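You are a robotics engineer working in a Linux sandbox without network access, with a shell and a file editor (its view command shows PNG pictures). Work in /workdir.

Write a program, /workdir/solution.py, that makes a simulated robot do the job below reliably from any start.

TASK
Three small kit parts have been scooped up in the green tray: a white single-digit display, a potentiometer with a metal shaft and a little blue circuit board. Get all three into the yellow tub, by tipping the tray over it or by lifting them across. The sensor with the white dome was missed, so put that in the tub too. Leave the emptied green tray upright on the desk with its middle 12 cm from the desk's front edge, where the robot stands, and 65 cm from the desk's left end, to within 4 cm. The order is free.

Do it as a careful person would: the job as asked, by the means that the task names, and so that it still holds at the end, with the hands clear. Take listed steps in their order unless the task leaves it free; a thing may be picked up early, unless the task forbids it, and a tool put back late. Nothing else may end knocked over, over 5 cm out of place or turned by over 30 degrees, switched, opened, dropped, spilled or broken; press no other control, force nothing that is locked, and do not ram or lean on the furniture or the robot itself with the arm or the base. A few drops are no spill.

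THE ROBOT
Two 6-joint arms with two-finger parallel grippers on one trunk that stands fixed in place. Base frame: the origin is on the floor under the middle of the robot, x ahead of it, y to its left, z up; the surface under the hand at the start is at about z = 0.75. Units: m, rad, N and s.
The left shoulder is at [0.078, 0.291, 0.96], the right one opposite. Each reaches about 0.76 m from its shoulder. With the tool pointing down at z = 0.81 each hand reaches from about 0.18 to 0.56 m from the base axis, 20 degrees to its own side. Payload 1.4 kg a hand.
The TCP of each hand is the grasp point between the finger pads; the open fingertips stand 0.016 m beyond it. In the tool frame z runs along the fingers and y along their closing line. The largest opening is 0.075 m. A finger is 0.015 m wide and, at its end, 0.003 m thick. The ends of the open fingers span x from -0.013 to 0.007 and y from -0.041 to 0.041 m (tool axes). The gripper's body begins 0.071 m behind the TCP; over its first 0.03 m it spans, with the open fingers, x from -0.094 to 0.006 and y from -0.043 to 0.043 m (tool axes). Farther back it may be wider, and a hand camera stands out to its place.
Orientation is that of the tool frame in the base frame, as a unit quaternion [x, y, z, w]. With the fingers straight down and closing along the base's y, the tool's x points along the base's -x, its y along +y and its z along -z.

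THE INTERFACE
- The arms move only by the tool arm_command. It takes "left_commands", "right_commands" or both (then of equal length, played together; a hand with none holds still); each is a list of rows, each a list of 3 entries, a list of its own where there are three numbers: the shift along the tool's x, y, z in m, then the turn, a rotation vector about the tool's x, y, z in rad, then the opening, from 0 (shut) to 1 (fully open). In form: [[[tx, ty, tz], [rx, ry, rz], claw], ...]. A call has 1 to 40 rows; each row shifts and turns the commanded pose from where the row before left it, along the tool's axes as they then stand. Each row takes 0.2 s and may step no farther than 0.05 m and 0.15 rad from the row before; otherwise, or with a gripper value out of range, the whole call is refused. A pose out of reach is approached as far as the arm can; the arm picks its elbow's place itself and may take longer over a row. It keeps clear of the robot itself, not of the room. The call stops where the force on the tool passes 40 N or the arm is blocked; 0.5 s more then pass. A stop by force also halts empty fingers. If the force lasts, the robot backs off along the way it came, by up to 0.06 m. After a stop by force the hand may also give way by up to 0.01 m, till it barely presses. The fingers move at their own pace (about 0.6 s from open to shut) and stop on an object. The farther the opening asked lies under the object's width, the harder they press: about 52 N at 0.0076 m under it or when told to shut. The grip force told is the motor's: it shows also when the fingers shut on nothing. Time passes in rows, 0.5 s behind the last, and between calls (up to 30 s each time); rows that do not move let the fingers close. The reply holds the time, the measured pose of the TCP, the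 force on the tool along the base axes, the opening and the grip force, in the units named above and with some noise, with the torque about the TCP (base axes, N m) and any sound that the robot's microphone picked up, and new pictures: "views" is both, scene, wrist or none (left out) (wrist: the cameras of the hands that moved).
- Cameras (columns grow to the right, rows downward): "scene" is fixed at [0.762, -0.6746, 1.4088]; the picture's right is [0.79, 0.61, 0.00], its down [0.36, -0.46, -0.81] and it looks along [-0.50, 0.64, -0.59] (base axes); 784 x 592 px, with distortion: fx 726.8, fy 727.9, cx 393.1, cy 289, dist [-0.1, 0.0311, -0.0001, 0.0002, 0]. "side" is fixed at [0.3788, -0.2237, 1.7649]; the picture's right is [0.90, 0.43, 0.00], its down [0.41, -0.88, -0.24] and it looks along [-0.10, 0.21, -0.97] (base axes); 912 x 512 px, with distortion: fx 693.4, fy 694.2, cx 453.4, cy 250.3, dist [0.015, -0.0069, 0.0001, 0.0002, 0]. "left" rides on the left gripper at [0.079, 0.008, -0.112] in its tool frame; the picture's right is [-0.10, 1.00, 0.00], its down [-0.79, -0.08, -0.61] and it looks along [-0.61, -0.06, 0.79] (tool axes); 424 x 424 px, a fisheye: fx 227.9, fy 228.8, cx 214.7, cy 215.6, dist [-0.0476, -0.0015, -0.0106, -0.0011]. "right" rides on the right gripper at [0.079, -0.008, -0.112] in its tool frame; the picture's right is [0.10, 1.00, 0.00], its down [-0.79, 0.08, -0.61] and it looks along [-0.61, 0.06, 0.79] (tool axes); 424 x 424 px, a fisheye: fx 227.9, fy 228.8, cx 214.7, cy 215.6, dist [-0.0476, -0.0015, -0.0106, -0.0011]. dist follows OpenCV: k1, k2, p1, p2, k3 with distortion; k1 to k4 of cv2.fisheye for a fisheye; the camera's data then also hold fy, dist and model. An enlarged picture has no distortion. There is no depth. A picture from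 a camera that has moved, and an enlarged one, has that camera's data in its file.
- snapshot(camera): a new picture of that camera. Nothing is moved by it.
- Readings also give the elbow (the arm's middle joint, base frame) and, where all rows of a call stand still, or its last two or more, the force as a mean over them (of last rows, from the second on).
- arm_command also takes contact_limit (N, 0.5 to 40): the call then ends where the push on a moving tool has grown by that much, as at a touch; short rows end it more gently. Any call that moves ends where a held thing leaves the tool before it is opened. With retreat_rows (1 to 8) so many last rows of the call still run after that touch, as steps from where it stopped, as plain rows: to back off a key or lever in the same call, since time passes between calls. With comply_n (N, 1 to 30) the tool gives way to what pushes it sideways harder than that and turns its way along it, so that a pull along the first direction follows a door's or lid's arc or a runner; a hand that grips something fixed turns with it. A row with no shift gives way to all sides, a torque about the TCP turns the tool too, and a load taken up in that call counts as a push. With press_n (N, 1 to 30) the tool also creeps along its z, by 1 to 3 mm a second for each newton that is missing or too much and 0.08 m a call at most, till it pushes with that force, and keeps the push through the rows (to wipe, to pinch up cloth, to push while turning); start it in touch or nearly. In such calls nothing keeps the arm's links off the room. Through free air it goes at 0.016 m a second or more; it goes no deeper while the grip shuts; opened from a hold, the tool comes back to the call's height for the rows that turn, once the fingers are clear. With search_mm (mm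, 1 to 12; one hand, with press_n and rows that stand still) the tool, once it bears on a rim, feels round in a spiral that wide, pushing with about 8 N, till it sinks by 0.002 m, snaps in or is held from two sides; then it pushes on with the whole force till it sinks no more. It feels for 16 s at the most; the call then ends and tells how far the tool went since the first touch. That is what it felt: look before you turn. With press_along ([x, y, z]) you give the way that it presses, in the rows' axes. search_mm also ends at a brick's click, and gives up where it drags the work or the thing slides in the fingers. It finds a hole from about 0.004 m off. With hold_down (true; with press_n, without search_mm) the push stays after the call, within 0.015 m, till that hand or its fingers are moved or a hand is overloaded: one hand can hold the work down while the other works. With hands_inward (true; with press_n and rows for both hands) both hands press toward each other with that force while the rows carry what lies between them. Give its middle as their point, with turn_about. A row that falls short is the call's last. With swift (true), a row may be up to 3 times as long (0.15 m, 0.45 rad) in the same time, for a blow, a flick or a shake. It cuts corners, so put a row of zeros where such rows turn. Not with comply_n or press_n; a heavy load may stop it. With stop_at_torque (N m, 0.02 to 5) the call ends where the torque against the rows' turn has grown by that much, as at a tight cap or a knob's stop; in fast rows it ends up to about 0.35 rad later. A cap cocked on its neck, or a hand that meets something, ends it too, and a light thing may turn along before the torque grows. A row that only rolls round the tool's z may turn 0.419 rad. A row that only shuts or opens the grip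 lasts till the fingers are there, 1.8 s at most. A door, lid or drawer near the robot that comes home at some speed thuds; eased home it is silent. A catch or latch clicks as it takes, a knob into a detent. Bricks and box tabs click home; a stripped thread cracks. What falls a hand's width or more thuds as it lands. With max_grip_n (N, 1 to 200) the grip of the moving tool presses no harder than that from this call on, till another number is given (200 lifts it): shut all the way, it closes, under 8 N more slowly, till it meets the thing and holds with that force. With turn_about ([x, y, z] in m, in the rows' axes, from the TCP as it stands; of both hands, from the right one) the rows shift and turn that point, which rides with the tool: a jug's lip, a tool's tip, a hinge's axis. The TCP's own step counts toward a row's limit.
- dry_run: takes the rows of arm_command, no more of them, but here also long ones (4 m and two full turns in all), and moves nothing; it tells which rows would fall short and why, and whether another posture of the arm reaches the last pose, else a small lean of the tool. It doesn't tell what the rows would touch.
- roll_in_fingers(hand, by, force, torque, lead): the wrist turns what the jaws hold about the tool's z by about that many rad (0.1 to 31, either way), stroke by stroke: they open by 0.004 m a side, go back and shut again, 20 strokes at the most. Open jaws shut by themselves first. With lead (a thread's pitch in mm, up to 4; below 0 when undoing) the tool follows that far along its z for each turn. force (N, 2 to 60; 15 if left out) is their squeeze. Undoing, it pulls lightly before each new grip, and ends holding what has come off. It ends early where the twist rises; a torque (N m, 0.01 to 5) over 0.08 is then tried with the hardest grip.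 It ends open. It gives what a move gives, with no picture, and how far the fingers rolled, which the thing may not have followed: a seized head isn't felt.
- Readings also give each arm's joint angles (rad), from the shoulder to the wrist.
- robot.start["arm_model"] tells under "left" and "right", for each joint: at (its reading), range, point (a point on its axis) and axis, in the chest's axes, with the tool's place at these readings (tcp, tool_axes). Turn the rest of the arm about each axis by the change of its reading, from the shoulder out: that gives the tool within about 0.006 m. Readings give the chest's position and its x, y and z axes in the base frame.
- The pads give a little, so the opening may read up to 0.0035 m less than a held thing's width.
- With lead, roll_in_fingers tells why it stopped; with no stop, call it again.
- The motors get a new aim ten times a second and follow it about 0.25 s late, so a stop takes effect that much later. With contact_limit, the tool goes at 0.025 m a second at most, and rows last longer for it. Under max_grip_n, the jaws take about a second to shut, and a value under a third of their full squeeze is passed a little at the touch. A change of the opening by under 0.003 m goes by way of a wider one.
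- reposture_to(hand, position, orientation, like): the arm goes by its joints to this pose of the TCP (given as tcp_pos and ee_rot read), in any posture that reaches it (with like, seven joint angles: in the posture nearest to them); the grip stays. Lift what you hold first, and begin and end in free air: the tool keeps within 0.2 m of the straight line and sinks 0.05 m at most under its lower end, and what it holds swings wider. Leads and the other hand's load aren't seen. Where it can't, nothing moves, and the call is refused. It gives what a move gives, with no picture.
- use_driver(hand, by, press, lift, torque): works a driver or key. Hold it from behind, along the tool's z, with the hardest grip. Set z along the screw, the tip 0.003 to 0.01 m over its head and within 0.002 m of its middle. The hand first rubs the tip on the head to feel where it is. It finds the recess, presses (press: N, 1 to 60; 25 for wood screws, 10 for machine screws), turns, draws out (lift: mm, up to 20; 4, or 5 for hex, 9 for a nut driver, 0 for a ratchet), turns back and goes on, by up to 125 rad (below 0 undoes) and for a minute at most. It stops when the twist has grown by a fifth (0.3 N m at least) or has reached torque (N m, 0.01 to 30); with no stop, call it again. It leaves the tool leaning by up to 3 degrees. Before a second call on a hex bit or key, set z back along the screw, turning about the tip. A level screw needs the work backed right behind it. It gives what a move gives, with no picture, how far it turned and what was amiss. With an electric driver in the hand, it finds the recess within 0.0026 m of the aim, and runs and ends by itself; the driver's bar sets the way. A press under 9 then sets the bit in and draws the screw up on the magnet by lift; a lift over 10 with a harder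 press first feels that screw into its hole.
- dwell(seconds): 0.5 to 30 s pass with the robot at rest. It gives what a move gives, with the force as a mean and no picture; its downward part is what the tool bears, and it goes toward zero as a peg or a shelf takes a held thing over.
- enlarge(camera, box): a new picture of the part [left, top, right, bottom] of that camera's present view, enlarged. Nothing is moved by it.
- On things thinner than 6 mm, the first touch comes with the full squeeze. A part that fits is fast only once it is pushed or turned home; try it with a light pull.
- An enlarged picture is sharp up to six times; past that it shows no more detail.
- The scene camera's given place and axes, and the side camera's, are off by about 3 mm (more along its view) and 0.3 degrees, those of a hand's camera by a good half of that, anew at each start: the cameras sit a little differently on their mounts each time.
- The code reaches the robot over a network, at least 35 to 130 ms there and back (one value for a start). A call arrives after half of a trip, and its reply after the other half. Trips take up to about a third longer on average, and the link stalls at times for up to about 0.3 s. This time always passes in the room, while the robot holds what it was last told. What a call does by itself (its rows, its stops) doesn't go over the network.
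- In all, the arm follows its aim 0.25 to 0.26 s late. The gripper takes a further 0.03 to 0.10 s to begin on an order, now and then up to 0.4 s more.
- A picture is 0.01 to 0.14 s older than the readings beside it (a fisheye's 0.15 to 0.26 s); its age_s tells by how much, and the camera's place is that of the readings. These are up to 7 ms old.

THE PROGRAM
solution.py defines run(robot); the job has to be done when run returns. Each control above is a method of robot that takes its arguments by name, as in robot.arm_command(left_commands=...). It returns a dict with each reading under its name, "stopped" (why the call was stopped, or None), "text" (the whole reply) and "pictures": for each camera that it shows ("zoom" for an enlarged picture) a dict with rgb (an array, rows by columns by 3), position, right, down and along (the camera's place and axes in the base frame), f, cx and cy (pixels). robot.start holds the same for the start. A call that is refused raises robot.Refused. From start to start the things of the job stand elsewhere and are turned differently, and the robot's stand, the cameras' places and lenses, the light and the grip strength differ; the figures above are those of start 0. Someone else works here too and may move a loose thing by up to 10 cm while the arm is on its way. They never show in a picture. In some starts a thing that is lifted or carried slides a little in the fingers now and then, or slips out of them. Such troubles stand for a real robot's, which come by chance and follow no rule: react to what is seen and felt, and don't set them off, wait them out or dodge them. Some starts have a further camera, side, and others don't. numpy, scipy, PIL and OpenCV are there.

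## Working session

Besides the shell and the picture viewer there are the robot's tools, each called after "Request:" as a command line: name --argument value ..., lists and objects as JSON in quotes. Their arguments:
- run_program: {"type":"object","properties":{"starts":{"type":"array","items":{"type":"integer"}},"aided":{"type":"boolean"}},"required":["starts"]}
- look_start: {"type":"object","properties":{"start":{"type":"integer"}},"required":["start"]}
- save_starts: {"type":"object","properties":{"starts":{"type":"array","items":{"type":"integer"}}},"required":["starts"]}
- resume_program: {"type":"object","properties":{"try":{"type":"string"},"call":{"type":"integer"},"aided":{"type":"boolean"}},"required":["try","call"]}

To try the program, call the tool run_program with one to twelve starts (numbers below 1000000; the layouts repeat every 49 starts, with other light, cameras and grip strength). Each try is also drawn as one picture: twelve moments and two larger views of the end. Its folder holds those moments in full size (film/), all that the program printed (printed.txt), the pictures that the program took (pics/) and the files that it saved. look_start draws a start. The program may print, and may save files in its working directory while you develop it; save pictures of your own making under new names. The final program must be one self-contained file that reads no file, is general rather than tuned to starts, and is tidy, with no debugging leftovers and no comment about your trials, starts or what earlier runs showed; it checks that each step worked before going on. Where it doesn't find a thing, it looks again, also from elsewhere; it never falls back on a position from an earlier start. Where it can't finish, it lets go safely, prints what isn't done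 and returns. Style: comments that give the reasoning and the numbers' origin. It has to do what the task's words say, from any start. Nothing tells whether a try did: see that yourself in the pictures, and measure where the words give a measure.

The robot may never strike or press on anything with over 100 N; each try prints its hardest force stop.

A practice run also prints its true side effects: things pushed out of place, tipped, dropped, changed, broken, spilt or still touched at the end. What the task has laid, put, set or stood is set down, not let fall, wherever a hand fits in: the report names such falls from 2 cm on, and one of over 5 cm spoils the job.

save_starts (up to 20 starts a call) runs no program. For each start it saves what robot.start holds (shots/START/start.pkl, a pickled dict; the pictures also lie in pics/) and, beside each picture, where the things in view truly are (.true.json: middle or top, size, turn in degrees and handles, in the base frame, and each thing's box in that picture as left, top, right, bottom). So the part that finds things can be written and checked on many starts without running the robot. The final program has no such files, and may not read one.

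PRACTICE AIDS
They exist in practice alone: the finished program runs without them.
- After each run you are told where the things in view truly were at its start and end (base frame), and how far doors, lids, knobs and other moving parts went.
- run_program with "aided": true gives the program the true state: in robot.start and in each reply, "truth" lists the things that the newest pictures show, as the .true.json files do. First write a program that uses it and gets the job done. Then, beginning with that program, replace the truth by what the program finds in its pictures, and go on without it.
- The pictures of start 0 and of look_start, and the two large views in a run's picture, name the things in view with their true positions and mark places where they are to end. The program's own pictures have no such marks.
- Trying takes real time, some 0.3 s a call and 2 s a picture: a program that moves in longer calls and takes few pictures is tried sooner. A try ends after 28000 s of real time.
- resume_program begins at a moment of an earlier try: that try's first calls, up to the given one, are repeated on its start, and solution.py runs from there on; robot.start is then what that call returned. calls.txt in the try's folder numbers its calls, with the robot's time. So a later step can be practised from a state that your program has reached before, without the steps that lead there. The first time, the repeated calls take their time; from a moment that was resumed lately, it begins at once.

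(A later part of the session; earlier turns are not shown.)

```bash
cd /workdir; cat src/c_desk.py; cat dev/watch.py
```

```text
from c_bins import *


# ---------------------------------------------------------------- the desk and what lies on it

class Heap:
    """Things known by the cells that they cover and a height that they stay under."""

    def __init__(self, chart, covered, top):
        self.chart, self.top = chart, top
        self.level = np.clip(chart.depth(~covered) - chart.depth(covered), -1, 1)

    def distance(self, points):
        return extruded(self.chart.read(self.level, points, 1.0), points[..., 2] - self.top)


class Part(Heap):
    """A small loose thing, known by its outline and its shades. None is over 17 mm high."""

    # The least and the most room between it and each open finger.
    PLAY = 0.004, 0.007

    def __init__(self, chart, covered, floor, shade):
        super().__init__(chart, covered, floor + 0.017)
        self.floor, self.area = floor, covered.sum() * chart.cell ** 2
        cells = chart.at(floor + 0.006)[covered]
        self.middle = cells.mean(0)
        # Each part is brightest where it is most solid: the display's body, the
        # potentiometer's can, the terminal block on the thin board.
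        self.core = np.average(cells, 0, np.clip(shade[covered], 0.03, 1))
        # Their edges run square to each other, so four times their angle is alike for all.
        slopes = (ndimage.sobel(shade, 0) + 1j * ndimage.sobel(shade, 1))[chart.grow(covered, 0.002)]
        self.yaw = np.angle(np.sum(abs(slopes) ** 2 * np.exp(4j * np.angle(slopes)))) / 4
        edge = covered & ~chart.grow(covered, -chart.cell)
        self.cloud = np.vstack([chart.at(floor + z)[edge] for z in (0.004, 0.008, 0.012)])


def find_parts(view, chart, floor, region):
    """Small things that stand out from the plain surface that fills most of a region."""
    points = chart.at(floor + 0.006)
    region = region & view.shows(points)
    if region.sum() < 100:
        return []
    colours = view.colours
    plans = [view.sample(image, points) for image in (colours.red, colours.blue, colours.shade)]
    usual = [np.median(plan[region]) for plan in plans]
    red, blue, shade = (plan - middle for plan, middle in zip(plans, usual))
    tint = unit(np.array(usual[:2]))
    # At a thing's edges the light changes by over 12 % a millimetre; a sheen has no edges.
    busy = region & (ndimage.gaussian_gradient_magnitude(shade, 0.7) > 0.12)
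    smooth = np.float32(region & ~ndimage.binary_fill_holes(chart.grow(chart.grow(busy, 0.005), -0.003)))

    def past_sheen(plan):
        sheen = ndimage.gaussian_filter(plan * smooth, 6) / (ndimage.gaussian_filter(smooth, 6) + 1e-3)
        return plan - np.maximum(sheen, 0)

    # Shade makes a surface darker and its tint deeper, so that is no sign of a thing. A
    # paler tint, another tint or more light are; the limits lie just past what stains show.
    odd = region & ((past_sheen(-red * tint[0] - blue * tint[1]) > 0.18) | (past_sheen(shade) > 0.33)
                    | (abs(red * tint[1] - blue * tint[0]) > 0.32))
    odd = ndimage.binary_fill_holes(chart.grow(chart.grow(odd, 0.002), -0.002))
    # Things that touch are told apart by their thick middles; pins and shafts are thin.
    groups = ndimage.label(odd)[0]
    depth = cv2.GaussianBlur(chart.depth(odd), (0, 0), 1.0)
    cores = [core for core in chart.peaks(depth, 0.018, 8) if core[0] > 0.0025]
    if not cores:
        return []
    remoteness = [np.where(groups == groups[tuple(np.int32(chart.index(place).round()))],
                           np.linalg.norm(chart.xy - place, axis=-1) - radius, 1.0)
                  for radius, place in cores]
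    nearest, claimed = np.argmin(remoteness, 0), np.min(remoteness, 0) < 0.02
    return [Part(chart, claimed & (nearest == index), floor, shade) for index in range(len(cores))]


def open_floor(view, container):
    """A chart round a bin, and the cells of its floor that no wall hides."""
    chart = Chart(container.middle, 0.09, 0.001)
    points = chart.at(DESK + WALL + 0.006)
    mouth = view.on_plane(view.project(points), container.middle[2])
    return chart, np.maximum(container.outside(points), container.outside(mouth) + 0.001) < -WALL


def parts_in_tray(view, tray):
    chart, region = open_floor(view, tray)
    return find_parts(view, chart, DESK + WALL, region)


def filling(view, tub):
    """How much (m^2) of the tub's floor is covered."""
    chart, region = open_floor(view, tub)
    points = chart.at(DESK + WALL + 0.006)
    covered = view.sample(np.float32(view.colours.yellow), points) < 0.5
    return np.sum(covered & region & view.shows(points)) * chart.cell ** 2


class Ground:
    """Where pictures have shown bare desk, and where the one high thing near the work, a
    whitish kit box. All else is taken for the mat and the flat packs that lie on it."""

    PACKS, BOX = DESK + 0.013, DESK + 0.039

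    def __init__(self):
        self.bare = np.zeros(WORKSPACE.xy.shape[:2], bool)
        self.box = np.zeros_like(self.bare, np.uint8)

    def add(self, view):
        colours, grow = view.colours, WORKSPACE.grow
        wood = np.float32(colours.wood | colours.green | colours.yellow)
        bare = (view.sample(wood, WORKSPACE.at(DESK)) > 0.5) & view.shows(WORKSPACE.at(DESK))
        self.bare |= grow(grow(bare, -0.015), 0.015)

    def add_box(self, view):
        """The box stands where a wide patch is white both at its foot and at its rim."""
        colours, grow = view.colours, WORKSPACE.grow
        bright = colours.light > 1.45 * np.median(colours.light[colours.wood])
        white = np.float32(ndimage.binary_fill_holes(colours.grey & bright))
        box = np.all([view.sample(white, WORKSPACE.at(z)) > 0.5 for z in (DESK, self.BOX)], 0)
        patches, count = ndimage.label(grow(grow(box & ~self.bare, -0.03), 0.03))
        for index in range(1, count + 1):
            corners = cv2.boxPoints(cv2.minAreaRect(np.argwhere(patches.T == index)))
            cv2.fillConvexPoly(self.box, np.int32(corners * 16), 1, shift=4)

    def behind_box(self, eye):
        """A place on the desk just beyond the box, as seen from `eye`, or None."""
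        cells = WORKSPACE.at(DESK)[(self.box > 0) & ~self.bare]
        if not len(cells):
            return None
        middle = np.median(cells, 0)
        return middle + 0.15 * unit((middle - eye) * [1, 1, 0])

    @staticmethod
    def lay_out(view, bins):
        """A picture's colours as plans of the desk, and the cells that no bin hides."""
        clear, colours = view.shows(WORKSPACE.at(DESK)), view.colours
        for known in bins:
            clear &= ~WORKSPACE.grow(known.silhouette(view, WORKSPACE, DESK + 0.008), 0.004)
        return np.array([view.sample(ndimage.gaussian_filter(image, 1.0), WORKSPACE.at(DESK + 0.008))
                         for image in (colours.red, colours.blue, colours.shade)]), clear

    def newcomers(self, view, bins, before=None):
        """Places of small things that lie on what was bare wood, or that an earlier picture
        from the same camera, laid out in `before`, did not show."""
        points, grow = WORKSPACE.at(DESK + 0.008), WORKSPACE.grow
        new, clear = self.lay_out(view, bins)

        def patches(mask):
            return grow(grow(grow(mask & clear, 0.003), -0.006), 0.003)

        odd = patches(view.sample(np.float32(view.colours.wood), points) < 0.5)
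        # Seen from aslant, high things reach out over bare wood, but never apart from their feet.
        odd &= ~ndimage.binary_propagation(odd & ~self.bare, mask=odd)
        if before:
            # Where a thing was taken away the picture has changed too, but nothing stands out.
            around = ndimage.median_filter(new, footprint=[np.pad(np.zeros((15, 15)), 1, constant_values=1)])
            odd |= patches(before[1] & (np.linalg.norm([new - before[0], new - around], axis=1).min(0) > 0.3))
        groups, count = ndimage.label(odd)
        # The things cover 2 to 8 cm^2, and look up to three times as large from aslant.
        return [points[groups == index].mean(0) for index in range(1, count + 1)
                if 1e-4 < np.sum(groups == index) * WORKSPACE.cell ** 2 < 25e-4]

    def heaps(self, free, thing=None):
        """The packs and the box, but for the cells known to be free and for the room round
        a thing that is to be taken."""
        grow = WORKSPACE.grow
        box = Heap(WORKSPACE, grow(self.box, 0.003) & ~self.bare, self.BOX)
        if thing is not None:
            free = free | (np.linalg.norm(WORKSPACE.xy - thing.middle[:2], axis=-1) < 0.035)
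            # From afar the box is placed only to about 12 mm. It is taken to be that much
            # nearer, but no nearer than the corners of the largest thing, 22 mm from its middle.
            box.level -= min(0.012, WORKSPACE.read(box.level, thing.middle[None])[0] - 0.022)
        return [Heap(WORKSPACE, grow(grow(~self.bare & ~free, -0.009), 0.009), self.PACKS), box]


class Edge(namedtuple('Edge', 'inward point length')):
    """The desk's front edge: the heading that leads from it onto the desk, a point on it,
    and the length (m) over which it showed."""

    def at(self, inward, left):
        return (self.point + np.multiply.outer(inward, heading(self.inward))
                + np.multiply.outer(left, heading(self.inward + np.pi / 2)))


def tints(view, near):
    """How much redder and how much deeper each pixel is than the wood round a place."""
    colours = view.colours
    red, blue = (ndimage.gaussian_filter(image, 1.0) for image in (colours.red, colours.blue))
    around = Chart(near, 0.15, 0.004).at(DESK)
    around = around[view.sample(np.float32(colours.wood), around) > 0.9]
    if len(around) < 50:
        return np.zeros_like(red), np.zeros_like(red)
    usual = np.median([view.sample(red, around), view.sample(blue, around)], 1)
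    tint = unit(usual)
    return blue * tint[0] - red * tint[1], (red - usual[0]) * tint[0] + (blue - usual[1]) * tint[1]


def drop(profile, band):
    """By how much the mean over a band falls at each place along the first axis."""
    return ndimage.correlate1d(profile, np.repeat([1, 0, -1], [band, 1, band]) / band, 0)


def find_front(view, tray):
    """The straight line between tray and robot that best parts the desk from all else."""
    redder, deeper = tints(view, tray.middle)
    # Floor and walls are yellower than the desk by 0.06 to 0.1, and the robot is far paler.
    desk = np.clip((redder + 0.07) / 0.06, 0, 1) * np.clip((deeper + 0.25) / 0.1, 0, 1)
    back, along = np.arange(0.02, 0.6, 0.003)[:, None], np.arange(-0.6, 0.6, 0.012)[:, None]

    def edge(inward):
        feet = np.r_[tray.middle[:2], DESK] - back * heading(inward)
        points = feet[:, None] + along * heading(inward + np.pi / 2)
        seen = ndimage.minimum_filter1d(view.shows(points), 17, 0, mode='constant')
        lengths = 0.012 * (drop(view.sample(desk, points), 8) * seen).sum(1)
        return Edge(inward, feet[lengths.argmax()], lengths.max())

    rough = max(map(edge, degrees(-72, 72, 4)), key=lambda one: one.length)
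    return max(map(edge, rough.inward + degrees(-3, 3, 0.5)), key=lambda one: one.length)


def find_end(view, front, first, last, band):
    """How far left of the front edge's point the desk ends, or None. The wood's colour drifts
    with the light, so the end is the first change within `band` along the bare front strip."""
    left = np.arange(first, last, 0.003)
    points = front.at(np.arange(0.02, 0.19, 0.005), left[:, None])
    redder, deeper = tints(view, front.at(0.15, first - 0.1))
    # Beyond the end all is yellower, paler and lighter; together that makes 4 or more.
    wooden = view.sample(redder / 0.02 + deeper / 0.05 - view.colours.shade / 0.08, points)
    hiding = ndimage.binary_dilation(view.colours.green | view.colours.yellow | (view.hand > 0), iterations=4)
    seen = view.shows(points) & (view.sample(np.float32(hiding), points) < 0.5)
    seen &= seen.sum(1, keepdims=True) >= 10
    steps = round(band / 0.003)
    falls = np.nan_to_num(drop(np.ma.median(np.ma.array(wooden, mask=~seen), 1).filled(np.nan), steps))
    ends = left[(falls > 3) & (falls == ndimage.maximum_filter1d(falls, 2 * steps - 1))]
    return ends[0] if len(ends) else None
from spy import *
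import f_job,d_plan,functools
from f_job import *
from t13 import eul
from data import deskf
mm=lambda x:(np.asarray(x)*1000).round(1)
def trace(spy,obj,name,before=None,after=None):
    f=getattr(obj,name)
    @functools.wraps(f)
    def g(*a,**k):
        if before: before(*a,**k)
        try: r=f(*a,**k)
        except Trouble as e:
            if not hasattr(e,'seen'): e.seen=1; spy.note('TROUBLE',name,e)
            raise
        if after: after(r,*a,**k)
        return r
    setattr(obj,name,g)
def instrument(S,J):
    T=S.T
    def err(k):
        t=T.get(KEY[0] if k is TRAY else KEY[1]); b=J.bins.get(k)
        if not b: return ['none']
        if not t: return [b.middle[:2].round(3),np.degrees(b.yaw).round(1)]
        return mm((b.middle-t['c'])[:2]),np.degrees(wrap(b.yaw-np.radians(t['yaw']),k.period)).round(1)
    def insp(r,arm,k,*a): S.note('inspect',arm.side,k.name,*err(k),np.degrees(arm.error[:6]).round(1),mm(arm.error[6:]).round()); keep(S,'inspect '+k.name,r,bin=(J.bins[k].middle,J.bins[k].yaw))
    trace(S,J,'inspect',after=insp)
    trace(S,J,'glance',after=lambda r,arm,k:S.note('glance',k.name,r and (mm((r.middle-J.bins[k].middle)[:2]),np.degrees(wrap(r.yaw-J.bins[k].yaw,k.period)).round(1)),*err(k)))
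    def surv(r):
        S.note('survey',*err(TRAY),*err(TUB))
        for c,v in J.fixed.items(): keep(S,'parked '+c,v)
    trace(S,J,'survey',after=surv)
    trace(S,J,'search',before=lambda arm,k:S.note('SEARCH',k.name))
    trace(S,J,'approach',after=lambda r,arm,p,*a:S.note('approach',arm.side,mm(r),eul(p,arm),'o',mm(p.opening),'err',mm(arm.pose[0]-p.place),'bend %.2f'%(arm.joints[2]-.24)))
    trace(S,J,'sight_sensor',after=lambda r,arm:S.note('sight',round(r.likeness,2),r.middle,np.degrees(r.yaw).round()))
    trace(S,J,'sight_stray',after=lambda r,arm,p:S.note('stray',p,r.middle,int(r.area*1e6)))
    trace(S,J,'count',after=lambda r:S.note('count',dict(J.done),int(J.filled*1e6)))
    def goal(r):
        S.note('goal',J.goal)
        if 'desk' in T: S.note('goal err',mm((J.goal-deskf(T)(.28,.1))@rot(UP*np.radians(T['desk']['yaw']+90))))
    trace(S,J,'find_goal',after=goal)
    for n in('shift_tray','take_from_tray','take_sensor','find_goal','recover','fetch_part','fetch_sensor','deliver','put_back'):
        trace(S,J,n,before=lambda *a,n=n:S.note('==',n))
    for a in J.arms:
        trace(S,a,'fingers',after=lambda r,o,**k:S.note('  fingers',round(o,4),r))
        trace(S,a,'check_eye',after=lambda r,a=a:S.note('  eye',a.side,r,mm(a.eye_error)))
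        trace(S,a,'look',after=lambda r,*p,a=a:keep(S,('zoom ' if p else 'wide ')+a.side,r,pose=a.pose,at=p))
    def fs(r,v,near,rad,yaw=None): S.note('  fit_sensor',near,round(r.likeness,2)); keep(S,'sensor',v,near=near,r=rad)
    trace(S,f_job,'fit_sensor',after=fs)
    trace(S,Sensor,'sharpened',after=lambda r,s,v:S.note('  sharp',r and ('%.2f'%r.likeness,mm(r.middle-s.middle),np.degrees(r.yaw-s.yaw).round(1))))
    trace(S,Sensor,'tracked',after=lambda r,s,v:(S.note('  tracked',r and ('%.2f'%r.likeness,mm(r.middle-s.middle),np.degrees(r.yaw-s.yaw).round(1))),setattr(S,'seen',r)))
    trace(S,f_job,'parts_in_tray',after=lambda r,*a:S.note('  parts',[int(p.area*1e6) for p in r]))
    trace(S,f_job,'find_front',after=lambda r,*a:S.note('  front',round(np.degrees(r.inward),1),r.point,round(r.length,2)))
    trace(S,f_job,'find_end',after=lambda r,v,f,a,b,band:(S.note('  end',r),keep(S,'lookout' if b==1.2 else 'endzoom',v)))
    import c_bins
    trace(S,c_bins,'fit_rim',after=lambda r,*a,**k:r[2]<.7 and S.note('  level share',round(r[2],2)))
    trace(S,f_job,'fit_rim',after=lambda r,*a,**k:r[2]<.7 and S.note('  rim share',round(r[2],2)))
    trace(S,J,'stand_nearer',before=lambda p:S.note('NEARER',round(p.cost,1),p.place,eul(p,J.load.arm)),after=lambda r,p:S.note('  stood',J.sensor.middle,np.degrees(J.sensor.yaw).round()))
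    trace(S,J.ground,'newcomers',after=lambda r,*a:S.note('  newcomers',[p[:2].round(3) for p in r]))
class Enough(Exception): pass
def run(robot,side=True,troubles=5):
    S=Spy(robot,side); J=Job(S); instrument(S,J)
    def stop():
        if J.tries[J.recover]>troubles or S.t>800: raise Enough
    trace(S,J,'next_step',before=stop)
    try: J.work(); print(J.undone() or 'Done')
    except Enough: print('ENOUGH')
    except Exception: S.note(traceback.format_exc()); print('CRASH',traceback.format_exc()[-200:])
    S.note('END',*[(k[:6],(S.T[k]['c']).round(3)) for k in KEY if k in S.T]); dump()
def sensor_only(robot,side=False,troubles=2):
    S=Spy(robot,side); J=Job(S); instrument(S,J)
    try:
        J.begin()
        for k in range(troubles+1):
            try: J.take_sensor(); break
            except Trouble as t: print('Trouble',t); J.recover()
        if J.load: S.dwell(seconds=1.0); print('held',J.load.arm.width)
    except Exception: S.note(traceback.format_exc()); print('CRASH',traceback.format_exc()[-200:])
    S.note('END',*[(k[:6],(S.T[k]['c']).round(3)) for k in KEY if k in S.T]); dump()

def sensor_many(robot,side=False,times=3):
    S=Spy(robot,side); J=Job(S); instrument(S,J); T=S.T
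    def pos(): t=T['motion sensor']; return '%s y%s t%s'%(mm(t['c']-c0).round(),t['yaw'],t.get('tilt',0))
    def app(r,arm,p,*a): print(eul(p,arm),'core',mm((J.sensor.core-p.place)@p.axes),'got',mm((J.sensor.core-arm.pose[0])@arm.pose[1]),'h%.1f'%((arm.pose[0][2]-tips_below(arm.pose[1],p.opening)-J.sensor.floor)*1000),end=' ')
    trace(S,J,'approach',after=app)
    trace(S,J,'centre_on_sensor',after=lambda r,arm,p:print('seen',S.seen and mm((S.seen.middle-J.sensor.middle)@p.axes),'now',S.seen and mm((S.seen.core-arm.pose[0])@arm.pose[1]),end=' '))
    try:
        J.begin(); arm=J.arms[1]; J.park(J.arms[0]); arm.fingers(.075); arm.check_eye(); J.inspect(arm,TUB); J.ground.add(arm.look())
        J.sensor=J.locate_sensor(); c0=T['motion sensor']['c']
        for k in range(times):
            try:
                J.look_from_above(arm,J.sensor.middle); J.take_in_sight(arm,partial(J.sight_sensor,arm),'sensor')
                g=J.load.grasp; w=arm.width; arm.look(); print('w%.1f'%(w*1000),pos(),end=' ')
                J.look_from_above(arm,J.bins[TUB].middle); arm.look(); print('carried w%.1f'%(arm.width*1000),end=' '); J.hold_on()
                travel(arm,J.obstacles(),g.place+CARRY*UP,g.axes,speed=.12); away=g.place+.01*(UP-g.axes[:,2]); arm.glide(np.r_[away[:2],g.place[2]+CARRY],g.axes); arm.glide(away,g.axes); arm.glide(g.place+.001*UP,g.axes,speed=.03)
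                arm.fingers(g.opening+.002); J.load=None; arm.glide(away,g.axes); arm.glide(g.place+.04*UP,g.axes); arm.look(); print('back',pos())
            except Trouble as t: print('Trouble',t); J.recover(); J.let_go=None; J.shun.clear()
            if not J.sensor: break
    except Exception: S.note(traceback.format_exc()); print('CRASH',traceback.format_exc()[-200:])
    dump()

def settle_test(robot):
    import b_arm
    S=Spy(robot,False); J=Job(S); J.park(J.arms[0]); arm=J.arms[1]; rng=np.random.default_rng(1); D=np.radians
    def pose(bend):
        if bend is None: return np.array([.36,-.1,.87])+rng.normal(0,.02,3)*[1,1,.2],tool_axes(D(30+rng.normal(0,20)),D(15))
        ax=tool_axes(D(39),D(57),D(-25)); p=np.array([.66,-.035,.83])+rng.normal(0,.003,3); u=heading(arm.bearing(p))
        while arm.chain.bend(arm.solve(p,ax))>bend: p=p+.0002*u
        return p,ax
    for bend in(.23,.30,.40):
      for b_arm.LEVER in(.08,.2):
        R=[]
        for k in range(6):
            p,ax=pose(bend); row=[]
            try:
                arm.glide(p+[-.06,-.02,.1],ax,.18); arm.anchor(); arm.glide(p+HOVER*UP,ax,.18); arm.anchor()
                arm.glide(p+.018*UP,ax); row+=[arm.pose[0]-p-.018*UP]
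                arm.anchor(); arm.settle(p+.018*UP,ax,tries=2); arm.anchor(); row+=[arm.pose[0]-p-.018*UP]
                arm.glide(p,ax,.03); row+=[arm.pose[0]-p]
                for i in range(3): arm.settle(p,ax,tries=1); row+=[arm.pose[0]-p]
                R.append(row); S.note(bend,b_arm.LEVER,mm(row).ravel(),arm.chain.bend(arm.joints).round(2),np.degrees(rotvec(arm.pose[1]@ax.T)).round(1))
            except Trouble as t: print(t)
        R=np.array(R); print(bend,b_arm.LEVER,'rms',mm(np.sqrt((R**2).sum(2).mean(0))),'max',mm(np.linalg.norm(R,axis=2).max(0)),'z',mm(R[:,:,2].mean(0)))
    dump()

def pinch_map(robot,trials,site=(.33,-.72)):
    """Carries the sensor to free wood and tries sloped pinches on it: (tilt, roll, core x, core z, askew) each."""
    S=Spy(robot,False); J=Job(S); T=S.T; D=np.radians; site=np.r_[site,.7603]
    def true(): t=T['motion sensor']; return t['c'].copy(),t['yaw'],t.get('tilt',0)
    try:
        J.begin(); arm=J.use(J.arms[1]); J.take_sensor(); g=J.load.grasp; s=J.sensor; print(eul(g,arm),mm((s.core-g.place)@g.axes)); Sensor.STANDING=.7603
        want=arm.bearing(site)+D(15)-np.pi/2
        def put(place,axes,s,opening,high):
            sw=arm.bearing(site)-arm.bearing(s.middle); turn=rot(UP*(sw+wrap(want-s.yaw-sw,np.pi))); p=site+turn@(place-s.middle); ax=turn@axes
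            if high:
                if not arm.reaches(p,ax): print('unreachable put'); turn=rot(UP*sw); p=site+turn@(place-s.middle); ax=turn@axes
                travel(arm,J.obstacles(),p+CARRY*UP,ax,speed=.12)
            with suppress(Trouble): arm.glide(p+.008*UP,ax); arm.anchor(); arm.glide(p+.001*UP,ax,.03)
            arm.fingers(opening+.006); arm.glide(p+.003*UP-.02*ax[:,2],ax); arm.glide(p+.03*UP-.02*ax[:,2],ax)
            J.sensor=Sensor(np.r_[site,want],1)
        put(g.place,g.axes,s,g.opening,True); J.load=None
        for tilt,roll,cx,cz,askew in trials:
            arm.opening=.05; p=J.sensor.middle; ax=tool_axes(arm.bearing(p)+D(5),D(35)); travel(arm,[],p-ax@[.04,0,.09],ax)
            s=J.sight_sensor(arm); c0,y0,t0=true()
            if t0: print('tilted'); break
            def plan(s):
                ax=tool_axes(0,D(tilt),D(roll)); a=s.yaw+D(askew)-np.arctan2(ax[1,1],ax[0,1]); b=arm.bearing(s.middle); ax=rot(UP*(b+wrap(a-b,np.pi)))@ax
                e=(s.cloud-s.core)@ax[:,1]; return Plan(0,s.core+ax[:,1]*(e.min()+e.max())/2-ax@[cx/1000,0,cz/1000],ax,np.ptp(e)+.010)
            J.hover(arm,plan(s),[]); s=J.sight_sensor(arm); pl=plan(s); h=pl.place[2]-tips_below(pl.axes,pl.opening)-.75
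            e=J.approach(arm,pl); rel=(s.core-arm.pose[0])@arm.pose[1]*1000
            v=arm.look(s.middle,.04); keep(S,'final',v,trial=(tilt,roll,cx,cz),pose=arm.pose,sensor=(s.middle,s.yaw))
            f=s.tracked(v) or s; seen=' seen(%.2f) %s'%(f.likeness,mm((f.core-arm.pose[0])@arm.pose[1]))
            w=arm.fingers(0.,max_grip_n=20); row='t%d r%d a%d core %d,%d got %.1f,%.1f h%.1f w%.1f'%(tilt,roll,askew,cx,cz,rel[0],rel[2],h*1000,w*1000)+seen
            try:
                if w>.01:
                    up=pl.place+.012*UP; arm.glide(up,pl.axes); arm.glide(up-.03*heading(arm.bearing(up)),pl.axes,.12); arm.glide(up,pl.axes,.12)
            except Trouble as t: row+=' LEFT'
            arm.look(s.middle,.04); c,y,t=true(); held=arm.width>.01
            u=heading(s.yaw+np.pi/2); u=u*np.sign(u@heading(arm.bearing(c))); d=(c-c0-(arm.pose[0]-pl.place)*held)
            row+=' %s w%.1f fwd %.0f up %.0f turn %.0f tilt %s'%('HELD' if held else 'lost',arm.width*1000,d@u*1000,d[2]*1000,np.degrees(wrap(D(y-y0))),t); S.note(row); print(row)
            if held: put(pl.place,pl.axes,s,pl.opening,False)
            else:
                arm.fingers(pl.opening); arm.glide(pl.place+.03*UP-.02*pl.axes[:,2],pl.axes); J.sensor=Sensor(np.r_[c[:2],.7603,s.yaw],1)
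                if np.linalg.norm(c[:2]-site[:2])>.03 or abs(wrap(s.yaw+D(y-y0)-want,np.pi))>.6:
                    J.ground.bare[:]|=np.linalg.norm(WORKSPACE.xy-site[:2],axis=-1)<.2; J.shun.clear(); J.take_sensor(); g=J.load.grasp; put(g.place,g.axes,J.sensor,g.opening,True); J.load=None
    except Exception: S.note(traceback.format_exc()); print('CRASH',traceback.format_exc()[-300:])
    dump()


def faulty(robot,plans,side=False,limit=1100,skip=False):
    """plans: list of fault lists, chosen by the start's own noise. Faults: ('drop',what,nth,phase,share), ('belief',kind,step,nth,dx,dy,dyaw)."""
    S=Spy(robot,side); J=Job(S); instrument(S,J)
    import os,re
    faults=plans if not isinstance(plans,dict) else plans[min(plans,key=lambda k:np.linalg.norm(np.array(STARTS[k])-robot.start['left_tcp_pos']))]
    print(faults); picks=Counter(); state=dict(phase=None); fired=set()
    trace(S,J,'pick',before=lambda arm,p,pts,what,*a:(picks.update([what]),state.update(phase='lift')))
    trace(S,J,'deliver',before=lambda:state.update(phase='carry'))
    trace(S,J,'confirm',after=lambda r,arm,k,p:k is TUB and state.update(phase='lower'))
    for arm in J.arms:
        def wrap_follow(arm=arm,orig=arm.follow):
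            def follow(path,speed=.18):
                for f in faults:
                    if f[0]=='drop' and f not in fired and J.load and J.load.arm is arm and J.load.what==f[1] and picks[f[1]]==f[2] and state['phase']==f[3]:
                        if f[3]=='lift' and np.ptp(arm.poses(path)[0][:,2])<.03: continue
                        fired.add(f); orig(path[:max(2,int(len(path)*f[4]))],speed); S.note('INJECT',f,arm.pose[0])
                        if len(f)>5: p,ax=arm.pose; arm.glide(p,rot(np.radians(f[5])*heading(arm.bearing(p)+np.pi/2))@ax,.12)
                        arm.fingers(arm.width+.015); arm.fingers(0.); arm.look(); raise Trouble('injected drop')
                return orig(path,speed)
            arm.follow=follow
        wrap_follow()
    seen=Counter()
    def belief(name):
        def before(*a):
            seen[name]+=1
            for f in faults:
                if f[0]=='belief' and f[2]==name and f[3]==seen[name]:
                    d=np.array([f[4],f[5],0]); S.note('INJECT',f)
                    if f[1]=='sensor': J.sensor=J.sensor or J.locate_sensor(); J.sensor.middle=J.sensor.middle+d; J.sensor.yaw+=f[6]
                    else: k=dict(tray=TRAY,tub=TUB)[f[1]]; b=J.bins[k]; J.bins[k]=Bin(k,b.middle+d,b.yaw+f[6])
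        trace(S,J,name,before=before)
    for n in('shift_tray','take_from_tray','take_sensor','deliver','count','find_goal'): belief(n)
    if skip: J.begin(); J.goal=J.bins[TRAY].middle; J.parts=[]; J.done['part']=3; J.take_from_tray=lambda *a:None
    def stop():
        if S.t>limit: raise Enough
    trace(S,J,'next_step',before=stop)
    try: J.work(); print(J.undone() or 'Done',round(S.t))
    except Enough: print('ENOUGH')
    except Exception: S.note(traceback.format_exc()); print('CRASH',traceback.format_exc()[-200:])
    S.note('END',*[(k[:6],(S.T[k]['c']).round(3)) for k in KEY if k in S.T]); dump()
import glob as _g
STARTS={int(p.split('/')[-2]):None for p in _g.glob('/workdir/shots/*/start.pkl')}
class _Starts(dict):
    def __getitem__(s,k): return pickle.load(open('/workdir/shots/%d/start.pkl'%k,'rb'))['left_tcp_pos']
STARTS=_Starts()

def play_test(robot):
    S=Spy(robot,False); J=Job(S); J.begin(); arm=J.use(J.arms[1]); J.sensor=J.locate_sensor(); J.look_from_above(arm,J.sensor.middle)
    s=J.sight_sensor(arm); plan=plan_grasp(arm,J.obstacles(s),s); J.hover(arm,plan._replace(place=plan.place+.012*UP),J.obstacles(s)); print('sense',arm.sense); s=J.sight_sensor(arm)
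    q0=arm.joints; b=arm.bearing(s.middle); F=np.array([heading(b),heading(b+np.pi/2),UP])
    def meas():
        v=arm.look(s.middle,.04); f=fit_sensor(v,s.middle,.01,s.yaw); f=f.sharpened(v) or f
        sight=unit(s.middle-v.position); lv=unit(np.cross(UP,sight)); d=f.middle-s.middle
        return 'left/up/far %s'%mm([d@lv,d@np.cross(sight,lv),d@sight])
    def go(j,a): q=q0.copy(); q[j]+=a; arm.follow(np.linspace(arm.joints,q,6),.06); arm.anchor()
    try:
        for a in(-.03,-.02,-.017,-.014,-.011,-.008,-.004,0,.01,.007,.004,.001,-.002,-.006,-.01): go(0,a); print('sw',mm((arm.joints-q0)[0]),meas())
        go(0,0)
        for j in range(1,6):
            for a in(-.04,.04): go(j,a); go(j,0); print(j,a,mm(arm.joints-q0)[j],meas())
    except Exception: print(traceback.format_exc()[-300:])

def aim_test(robot,times=3):
    """Goes in round the sensor several times without shutting; tells how far it is then seen from where it was expected."""
    S=Spy(robot,False); J=Job(S); instrument(S,J); T=S.T
    def pos(): return ' '.join('%s%s'%(k[:3],mm(T[k]['c']-c0[k])[:2].round()) for k in c0 if np.linalg.norm(T[k]['c']-c0[k])>.0011)
    def pick(arm,plan,*a):
        arm.opening=plan.opening; raw.clear(); e=J.approach(arm,plan); off=(arm.pose[0]-plan.place); s=J.sensor; seen=s.tracked(arm.look(s.middle,.04))
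        F=rot(UP*(np.arctan2(plan.axes[1,1],plan.axes[0,1])-np.pi/2))
        print(eul(plan,arm),'o%.0f'%mm(plan.opening),'fwd/left/up: read',mm(off@F),'unread',seen and mm((s.middle-seen.middle)@F),'glides',[mm(((p-plan.place)@F)[1]).item() for p in raw],'yaw',round(np.degrees(wrap(s.yaw))-T['motion sensor']['yaw']),pos())
        arm.glide(plan.place+.01*(UP-plan.axes[:,2]),plan.axes); arm.rise(plan.place[2]+CARRY)
    try:
        J.begin(); J.pick=pick; c0={}; raw=[]
        for a in J.arms: trace(S,a,'_send',after=lambda r,*x,a=a,**k:raw.append(a.pose[0]))
        for k in range(times):
            J.sensor=J.sensor or J.locate_sensor(); arm=J.use(J.best_arm(J.sensor)); J.look_from_above(arm,J.sensor.middle); arm.look()
            c0=c0 or {k:T[k]['c'] for k in('motion sensor','battery holder','black battery lead','sealed controller board pack') if k in T}
            try: J.take_in_sight(arm,partial(J.sight_sensor,arm),'sensor')
            except Trouble as t: print('Trouble',t); J.recover()
    except Exception: S.note(traceback.format_exc()); print('CRASH',traceback.format_exc()[-200:])
    dump()
```

```bash
cd /workdir; python dev/build.py; cat src/b_arm.py
```

```text
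from a_geom import *


# ---------------------------------------------------------------- arms

# A finger's outline, measured from pictures of it: along the tool's z, where its slanted
# edge lies in x and how thick it is. Its straight edge runs along x = 0.006.
STATIONS = [-0.060, -0.050, -0.035, 0.0, 0.0145]
SLANTED_EDGE = [-0.095, -0.090, -0.055, -0.018, -0.006]
THICKNESS = [0.025, 0.021, 0.017, 0.006, 0.003]


class Trouble(Exception):
    """A step did not work; the job looks again and tries anew."""


class Chain:
    """One arm's kinematics in closed form, from the model that the robot gives.

    The joints are a swivel, three parallel ones (shoulder, elbow, wrist pitch), the
    wrist's yaw and the tool's roll; the third of the seven readings never changes.
    """

    JOINTS = [0, 1, 3, 4, 5, 6]
    # Near a straight elbow the arm cannot be steered finely, and the force reckoned from
    # the motors is unsound and can stop it in free air. This much bend costs 7 mm of reach.
    LEAST_BEND = 0.33

    def __init__(self, model, chest):
        self.at = np.array(model['at'])[self.JOINTS]
        self.low, self.high = np.array(model['range'])[self.JOINTS].T
        self.points = np.array(model['point'])[self.JOINTS] + chest
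        self.axes = np.array(model['axis'])[self.JOINTS]
        self.axes /= np.linalg.norm(self.axes, axis=1, keepdims=True)
        self.tcp = np.array(model['tcp']) + chest
        self.tool = Rotation.from_matrix(np.transpose(model['tool_axes'])).as_matrix()
        self.base, self.shoulder, elbow, pitch, yaw, roll = self.points
        along = self.tool[:, 2]
        wrist = roll + along * dot(yaw - roll, along)
        self.wrist_to_tcp = (self.tcp - wrist) @ self.tool
        self.upper, self.fore, self.neck = np.linalg.norm(
            [elbow - self.shoulder, pitch - elbow, wrist - pitch], axis=1)
        self.zero = self._angles(self.tcp, self.tool)
        side = np.cross(UP, heading(self.zero[0]))
        natural = [UP, side, side, side, np.cross(wrist - pitch, side), along]
        self.signs = np.sign(dot(self.axes, np.array(natural)))
        self.low[2] = self.at[2] - self.zero[2] + self.LEAST_BEND

    def _angles(self, place, axes, least_bend=0.0):
        wrist = place - axes @ self.wrist_to_tcp - self.base
        swivel = np.arctan2(wrist[..., 1], wrist[..., 0])
        outward, along = heading(swivel), axes[..., 2]
        side = np.cross(UP, outward)
        pitch = np.arctan2(dot(along, outward), along[..., 2]) % (2 * np.pi)
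        neck = outward * np.sin(pitch)[..., None] + UP * np.cos(pitch)[..., None]
        joint, shoulder = wrist - self.neck * neck, self.shoulder - self.base
        out = dot(joint, outward) - np.hypot(*shoulder[:2])
        up = joint[..., 2] - shoulder[2]
        squares, product = self.upper ** 2 + self.fore ** 2, 2 * self.upper * self.fore
        out = np.minimum(out, np.sqrt(abs(squares + product * np.cos(least_bend) - up ** 2)))
        bend = np.arccos(np.clip((out ** 2 + up ** 2 - squares) / product, -1, 1))
        lean = np.arctan2(out, up) - np.arctan2(self.fore * np.sin(bend),
                                                self.upper + self.fore * np.cos(bend))
        across = np.cross(side, neck)
        yaw = np.arcsin(np.clip(dot(along, side), -1, 1))
        roll = np.arctan2(dot(np.cross(across, axes[..., 0]), along), dot(across, axes[..., 0]))
        return np.stack([swivel, lean, bend, pitch - lean - bend, yaw, roll], -1)

    def inverse(self, place, axes, error):
        """Readings for tool poses, if the joints truly stand `error` beyond them. A pose
        that is too far away keeps its height and is drawn in toward the shoulder."""
        angles = self._angles(place, axes, self.LEAST_BEND + 0.02 + error[2])
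        middle = (self.low + self.high) / 2
        return middle + wrap(self.at + self.signs * (angles - self.zero) - error - middle)

    def bend(self, joints):
        return np.maximum(joints[..., 2] - self.at[2] + self.zero[2], 0.1)

    def forward(self, joints):
        place, axes = self.tcp, self.tool
        for index in reversed(range(6)):
            turn = rot(np.multiply.outer(joints[..., index] - self.at[index], self.axes[index]))
            place = self.points[index] + dot(turn, (place - self.points[index])[..., None, :])
            axes = turn @ axes
        return place, axes


class Arm:
    """Moves one hand in true coordinates, in spite of friction and of wrong readings."""

    FULL_OPENING = 0.075
    # No weight takes up the play in the swivel's gear, so the arm trails that motor by this
    # much (rad): a thing 0.6 m away seems to jump by 3.4 mm when the motor turns back.
    BACKLASH = 0.0028
    # Friction holds each joint this far (rad) behind its aim, as aims and readings show.
    # The shoulder's grows with its load: by so much for each metre that the arm spans.
    FRICTION, FRICTION_BY_SPAN = np.array([0.003 + BACKLASH, 0.003, 0.006, 0.005, 0.005, 0.005]), 0.021
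    # The readings err by an offset in each joint and a shift of the whole arm. These are
    # the likely sizes, which make up the 2 to 6 degrees that a hand is said to be off.
    LIKELY_ERROR = np.r_[np.radians([1.2, 1.2, 1.2, 3.5, 3.5, 4.0]), 0.010, 0.010, 0.010]
    # A fingertip's outline as its camera sees it: tool axes, y from the face of the pad.
    TIP_OUTLINE = np.array([(-19.1, 0, -1.4), (-5.6, 0, 14.2), (5.7, 0, 14.1),
                            (5.9, 2.4, 14.6), (4.6, 6.4, -1.4)]) / 1000

    def __init__(self, robot, side):
        self.robot, self.side = robot, side
        self.outward = 1 if side == 'left' else -1
        self.reading = robot.start
        self.chain = Chain(robot.start['arm_model'][side], robot.start['chest position'])
        self.error, self.sightings, self.trail = np.zeros(9), [], 0.0
        self.aim = self.joints
        self.sense = np.zeros(6)
        self.opening = self.width
        self.eye = View(robot.start['pictures'][side])
        place, axes = self.read_pose
        self.eye.move(axes.T, -place, place)
        self.eye_error = np.zeros(3)

    @property
    def read_pose(self):
        return (np.array(self.reading[f'{self.side}_tcp_pos']),
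                Rotation.from_quat(self.reading[f'{self.side}_ee_rot']).as_matrix())

    @property
    def motors(self):
        return np.array(self.reading[f'{self.side}_joint angles'])[Chain.JOINTS]

    @property
    def joints(self):
        return self.motors - self.trail * np.eye(6)[0]

    @property
    def width(self):
        return self.reading[f'{self.side}_width']

    @property
    def pose(self):
        """Where the tool truly is, as far as the error has been learnt."""
        place, axes = self.read_pose
        turn, shift = self._misreading()
        return place + shift, turn @ axes

    def bearing(self, point):
        return np.arctan2(point[1] - self.chain.base[1], point[0] - self.chain.base[0])

    def span(self, point):
        return np.linalg.norm((point - self.chain.base)[:2])

    def _correction(self, joints, error):
        (read_place, place), (read_axes, axes) = self.chain.forward(
            np.array([joints, joints + error[:6]]))
        return axes @ read_axes.T, place + error[6:] - read_place

    def _misreading(self):
        return self._correction(self.motors, self.error - self.trail * np.eye(9)[0])

    def learn(self, turn, shift, doubt):
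        """Take in that the tool truly lies turned and shifted by this much from `pose`."""
        known_turn, known_shift = self._correction(self.joints, self.error)
        self.sightings.append((self.joints, turn @ known_turn, known_shift + shift, doubt))

        def misfit(error):
            parts = [error / self.LIKELY_ERROR]
            for joints, seen_turn, seen_shift, sigma in self.sightings:
                model_turn, model_shift = self._correction(joints, error)
                parts.append(np.r_[rotvec(model_turn @ seen_turn.T),
                                   model_shift - seen_shift] / sigma)
            return np.concatenate(parts)

        self.error = least_squares(misfit, self.error, x_scale=self.LIKELY_ERROR, max_nfev=4).x

    def solve(self, place, axes):
        """Joint readings for true poses, as near as the joints' ranges allow."""
        joints = self.chain.inverse(place - self.error[6:], axes, self.error[:6])
        return np.clip(joints, self.chain.low, self.chain.high)

    def spare(self, place, axes):
        """How far (rad) all joints are from their limits at true poses."""
        joints = self.solve(place, axes)
        return np.minimum(joints - self.chain.low, self.chain.high - joints).min(-1)

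    def reaches(self, place, axes):
        """Whether poses leave the joints enough to spare for leading and settling them."""
        return self.spare(place, axes) > 0.09

    def poses(self, joints):
        place, axes = self.chain.forward(joints + self.error[:6])
        return place + self.error[6:], axes

    def _send(self, aims, **options):
        """Command these joint angles, one row each."""
        aims = np.clip(aims, self.chain.low - 0.05 * (np.arange(6) == 2), self.chain.high)
        for first in range(0, len(aims), 40):
            places, axes = self.chain.forward(np.vstack([self.aim, aims[first:first + 40]]))
            rows = [[((places[k + 1] - places[k]) @ axes[k]).tolist(),
                     rotvec(axes[k].T @ axes[k + 1]).tolist(),
                     min(self.opening / self.FULL_OPENING, 1.0)] for k in range(len(places) - 1)]
            swivel = self.motors[0]
            self.reading = self.robot.arm_command(**{f'{self.side}_commands': rows}, **options)
            # A long way may have turned back, so there its last sense counts.
            turned = self.sense[0] if np.ptp(aims[:, 0]) > 0.03 else self.motors[0] - swivel
            self.trail = np.clip(self.trail + turned, -self.BACKLASH, self.BACKLASH)
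            self.aim = aims[first + len(rows) - 1]
            if self.reading['stopped']:
                # After a stop the robot aims at the pose that it reads.
                self.aim, self.sense = self.motors, np.zeros(6)
                raise Trouble(f"the {self.side} arm was stopped: {self.reading['stopped']}")

    def follow(self, path, speed=0.18):
        """Go along a path of joint angles, gently at both ends, leading each joint by
        its friction. `speed` is the top speed in m/s; 1 rad of turning counts as 0.3 m."""
        places, axes = self.chain.forward(path)
        turns = np.linalg.norm(rotvec(np.swapaxes(axes[:-1], 1, 2) @ axes[1:]), axis=1)
        # Almost straight, the elbow turns fast for little way, which reads as a large force.
        elbow = 0.04 * abs(np.diff(np.log(self.chain.bend(path))))
        steps = np.max([np.linalg.norm(np.diff(places, axis=0), axis=1), 0.3 * turns, elbow], 0)
        covered = np.r_[0, np.cumsum(steps + 1e-9)]
        marks = [0.0]
        while marks[-1] < covered[-1]:
            to_end = min(marks[-1], covered[-1] - marks[-1])
            marks.append(marks[-1] + min(0.2 * speed, 0.003 + 0.6 * to_end))
        targets = np.stack([np.interp(marks, covered, column) for column in path.T], -1)
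        aims = [self.aim]
        for change, target in zip(np.diff(targets, axis=0), targets[1:]):
            self.sense = np.clip(self.sense + change / 0.002, -1, 1)
            aims += self._steps(aims[-1], target + self.sense * self._friction(target))
        self._send(aims[1:])

    def _friction(self, joints):
        span = self.span(self.chain.forward(joints)[0])
        return self.FRICTION + self.FRICTION_BY_SPAN * span * (np.arange(6) == 1)

    def anchor(self):
        """Rows are relative, so the record of the aim drifts. In free air the readings
        tell where it must be."""
        self.aim = self.joints + self.sense * self._friction(self.joints)

    def _steps(self, first, last):
        """Rows from one aim to the next, within a row's limits of 0.05 m and 0.15 rad."""
        places, axes = self.chain.forward(np.array([first, last]))
        size = max(np.linalg.norm(places[1] - places[0]) / 0.045,
                   np.linalg.norm(rotvec(axes[0].T @ axes[1])) / 0.135)
        return list(np.linspace(first, last, int(size) + 2)[1:])

    def way(self, first, last):
        """Joint angles from one posture to another. The tool goes evenly in height, span
        and bearing, which keeps it off its own shoulder; where some of that is out of
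        reach, the joints go evenly instead."""
        places, axes = self.poses(np.array([first, last]))
        swing = UP * (self.bearing(places[1]) - self.bearing(places[0]))
        near, far = places[0] - self.chain.base, (places[1] - self.chain.base) @ rot(swing)
        turn = rotvec(axes[0].T @ rot(-swing) @ axes[1])
        length = max(np.linalg.norm(places[1] - places[0]), 0.3 * abs(last - first).max())
        shares = np.linspace(0, 1, int(length / 0.006) + 3)[:, None]
        swings = rot(shares * swing)
        between = (self.chain.base + dot(swings, (near + shares * (far - near))[:, None]),
                   swings @ axes[0] @ rot(shares * turn))
        path = self.solve(*between)
        if self.spare(*between)[1:-1].all() and abs(np.diff(path, axis=0)).max() < 0.25:
            return path
        return first + shares * (last - first)

    def glide(self, place, axes, speed=0.06):
        self.follow(self.way(self.joints, self.solve(place, axes)), speed)

    def rise(self, height):
        """Go straight up. After a touch the aim may lie far under its record, so this goes
        on until the readings confirm the height."""
        place, axes = self.pose
        for _ in range(4):
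            if self.pose[0][2] > height - 0.01:
                break
            self.glide(np.r_[place[:2], height], axes)
            self.anchor()

    def _missing(self, place, axes):
        """The turns of the joints that would bring the tool to a pose. A wrong angle counts
        by what it does over the hand's length, 0.2 m."""
        places, turned = self.poses(self.joints + 1e-4 * np.eye(7, 6, -1))
        rates = np.c_[places[1:] - places[0], 0.2 * rotvec(turned[1:] @ turned[0].T)] / 1e-4
        at, now = self.pose
        off = np.r_[place - at, 0.2 * rotvec(axes @ now.T)]
        # Near a straight elbow the joints would have to turn far for the last millimetre,
        # so what gains under 4 cm a radian is left undone.
        reluctance = np.full(6, 0.04)
        for _ in range(2):
            missing = np.linalg.solve(rates @ rates.T + np.diag(reluctance ** 2), rates @ off)
            # Turning back, the shoulder would jump across its wide band of friction, so
            # the other joints make up for it.
            if missing[1] * self.sense[1] < 0:
                reluctance[1] = 10.0
        return missing / max(1, abs(missing).max() / 0.03)

    def settle(self, place, axes, within=0.0015, tries=3):
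        """Work off what friction has left; tells how far off the tool still is."""
        for _ in range(tries):
            if np.linalg.norm(self.pose[0] - place) < within:
                break
            missing = self._missing(place, axes)
            # A joint that must turn back first has to cross its band of friction.
            turning = (abs(missing) > 0.0015) & (missing * self.sense <= 0)
            sense = np.where(turning, 0.7 * np.sign(missing), self.sense)
            step = 0.8 * missing + (sense - self.sense) * self._friction(self.joints)
            self.sense = sense
            self._send([self.aim + step / 2, self.aim + step])
        return np.linalg.norm(self.pose[0] - place)

    def fingers(self, opening, **options):
        """Open or shut; five rows of 0.2 s cover the jaws' delay and their travel."""
        self.opening = opening
        # A thing that shifts between the closing jaws stops the call, but not the jaws.
        for _ in range(3):
            with suppress(Trouble):
                self._send([self.aim] * 5, **options)
                break
        return self.width

    def camera(self, place, axes):
        """The hand camera's model for a pose of the tool."""
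        view = copy(self.eye)
        view.move(axes, place, np.zeros(3))
        return view

    def look(self, point=None, radius=None):
        """A picture from the hand: the whole view, or enlarged round a point."""
        # A picture is up to 0.26 s old, so the arm first rests for longer than that.
        self.reading = self.robot.dwell(seconds=0.5)
        box = None if point is None else self.camera(*self.pose).box_around(point, radius)
        view = take_picture(self.robot, self.side, box)
        turn, shift = self._misreading()
        view.move(turn, shift + self.pose[1] @ self.eye_error, self.read_pose[0])
        view.hand = self._shadow(view)
        return view

    def _shadow(self, view):
        """The pixels in which the hand itself shows, with 2 mm to spare."""
        place, axes = self.pose
        rays = view.rays(np.moveaxis(np.indices(view.size[::-1] // 2)[::-1], 0, -1) * 2) @ axes
        eye = (view.position - place) @ axes
        hand = rays[..., 2] < 0.05
        for z in np.linspace(-0.1, 0.016, 40):
            x, y, _ = np.moveaxis(eye + rays * (z - eye[2]) / np.maximum(rays[..., 2:], 0.05), -1, 0)
            if z < STATIONS[0]:
                hand |= (x < 0.016) & (abs(y) < 0.055)
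            else:
                hand |= ((x < 0.008) & (x > np.interp(z, STATIONS, SLANTED_EDGE) - 0.002)
                         & (abs(y) > self.width / 2 - 0.002)
                         & (abs(y) < self.width / 2 + np.interp(z, STATIONS, THICKNESS) + 0.002))
        return cv2.resize(np.float32(hand), view.size)

    def check_eye(self):
        """The camera sits up to 5 mm off its given place on the hand. Where the open
        fingertips show in its picture tells by how much."""
        place, axes = self.pose
        view = self.look(place + 0.012 * axes[:, 2], 0.048)
        view.move(axes.T, -place, place)
        light = ndimage.gaussian_filter(np.log(view.rgb.mean(-1) + 8), 0.5)
        shares = np.linspace(0.04, 0.96, 12)[:, None, None]
        edges = np.diff(self.TIP_OUTLINE, axis=0)
        points = (self.TIP_OUTLINE[:-1] + shares * edges + [0, self.width / 2, 0]).reshape(-1, 3)
        points, edges = (np.vstack([one, one * [1, -1, 1]])
                         for one in (points, np.tile(edges, (len(shares), 1))))
        normals = np.cross(edges, points - view.position)
        normals /= np.linalg.norm(normals, axis=1, keepdims=True)
        # Along the line of sight a shift shows less, so the steps are longer that way.
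        sight = points.mean(0) - view.position
        sight /= np.linalg.norm(sight)
        directions = np.array([np.cross([0, 1, 0], sight), [0, 1, 0], 2 * sight])
        shift = np.zeros(3)
        for step, count in ((0.0008, 7), (0.0002, 4)):
            steps = step * np.arange(-count, count + 1)
            shifts = shift + np.stack(grid(steps, steps, steps[2:-2]), -1) @ directions
            inside, outside = (view.sample(light, points - shifts[:, None] + side * normals)
                               for side in (-0.0005, 0.0005))
            contrast = np.tanh(2 * abs(inside - outside)).mean(1)
            shift = shifts[contrast.argmax()]
        if contrast.max() > 0.45:
            self.eye_error = self.eye_error + shift
            self.eye.position = view.position + shift
        return contrast.max() > 0.45
```

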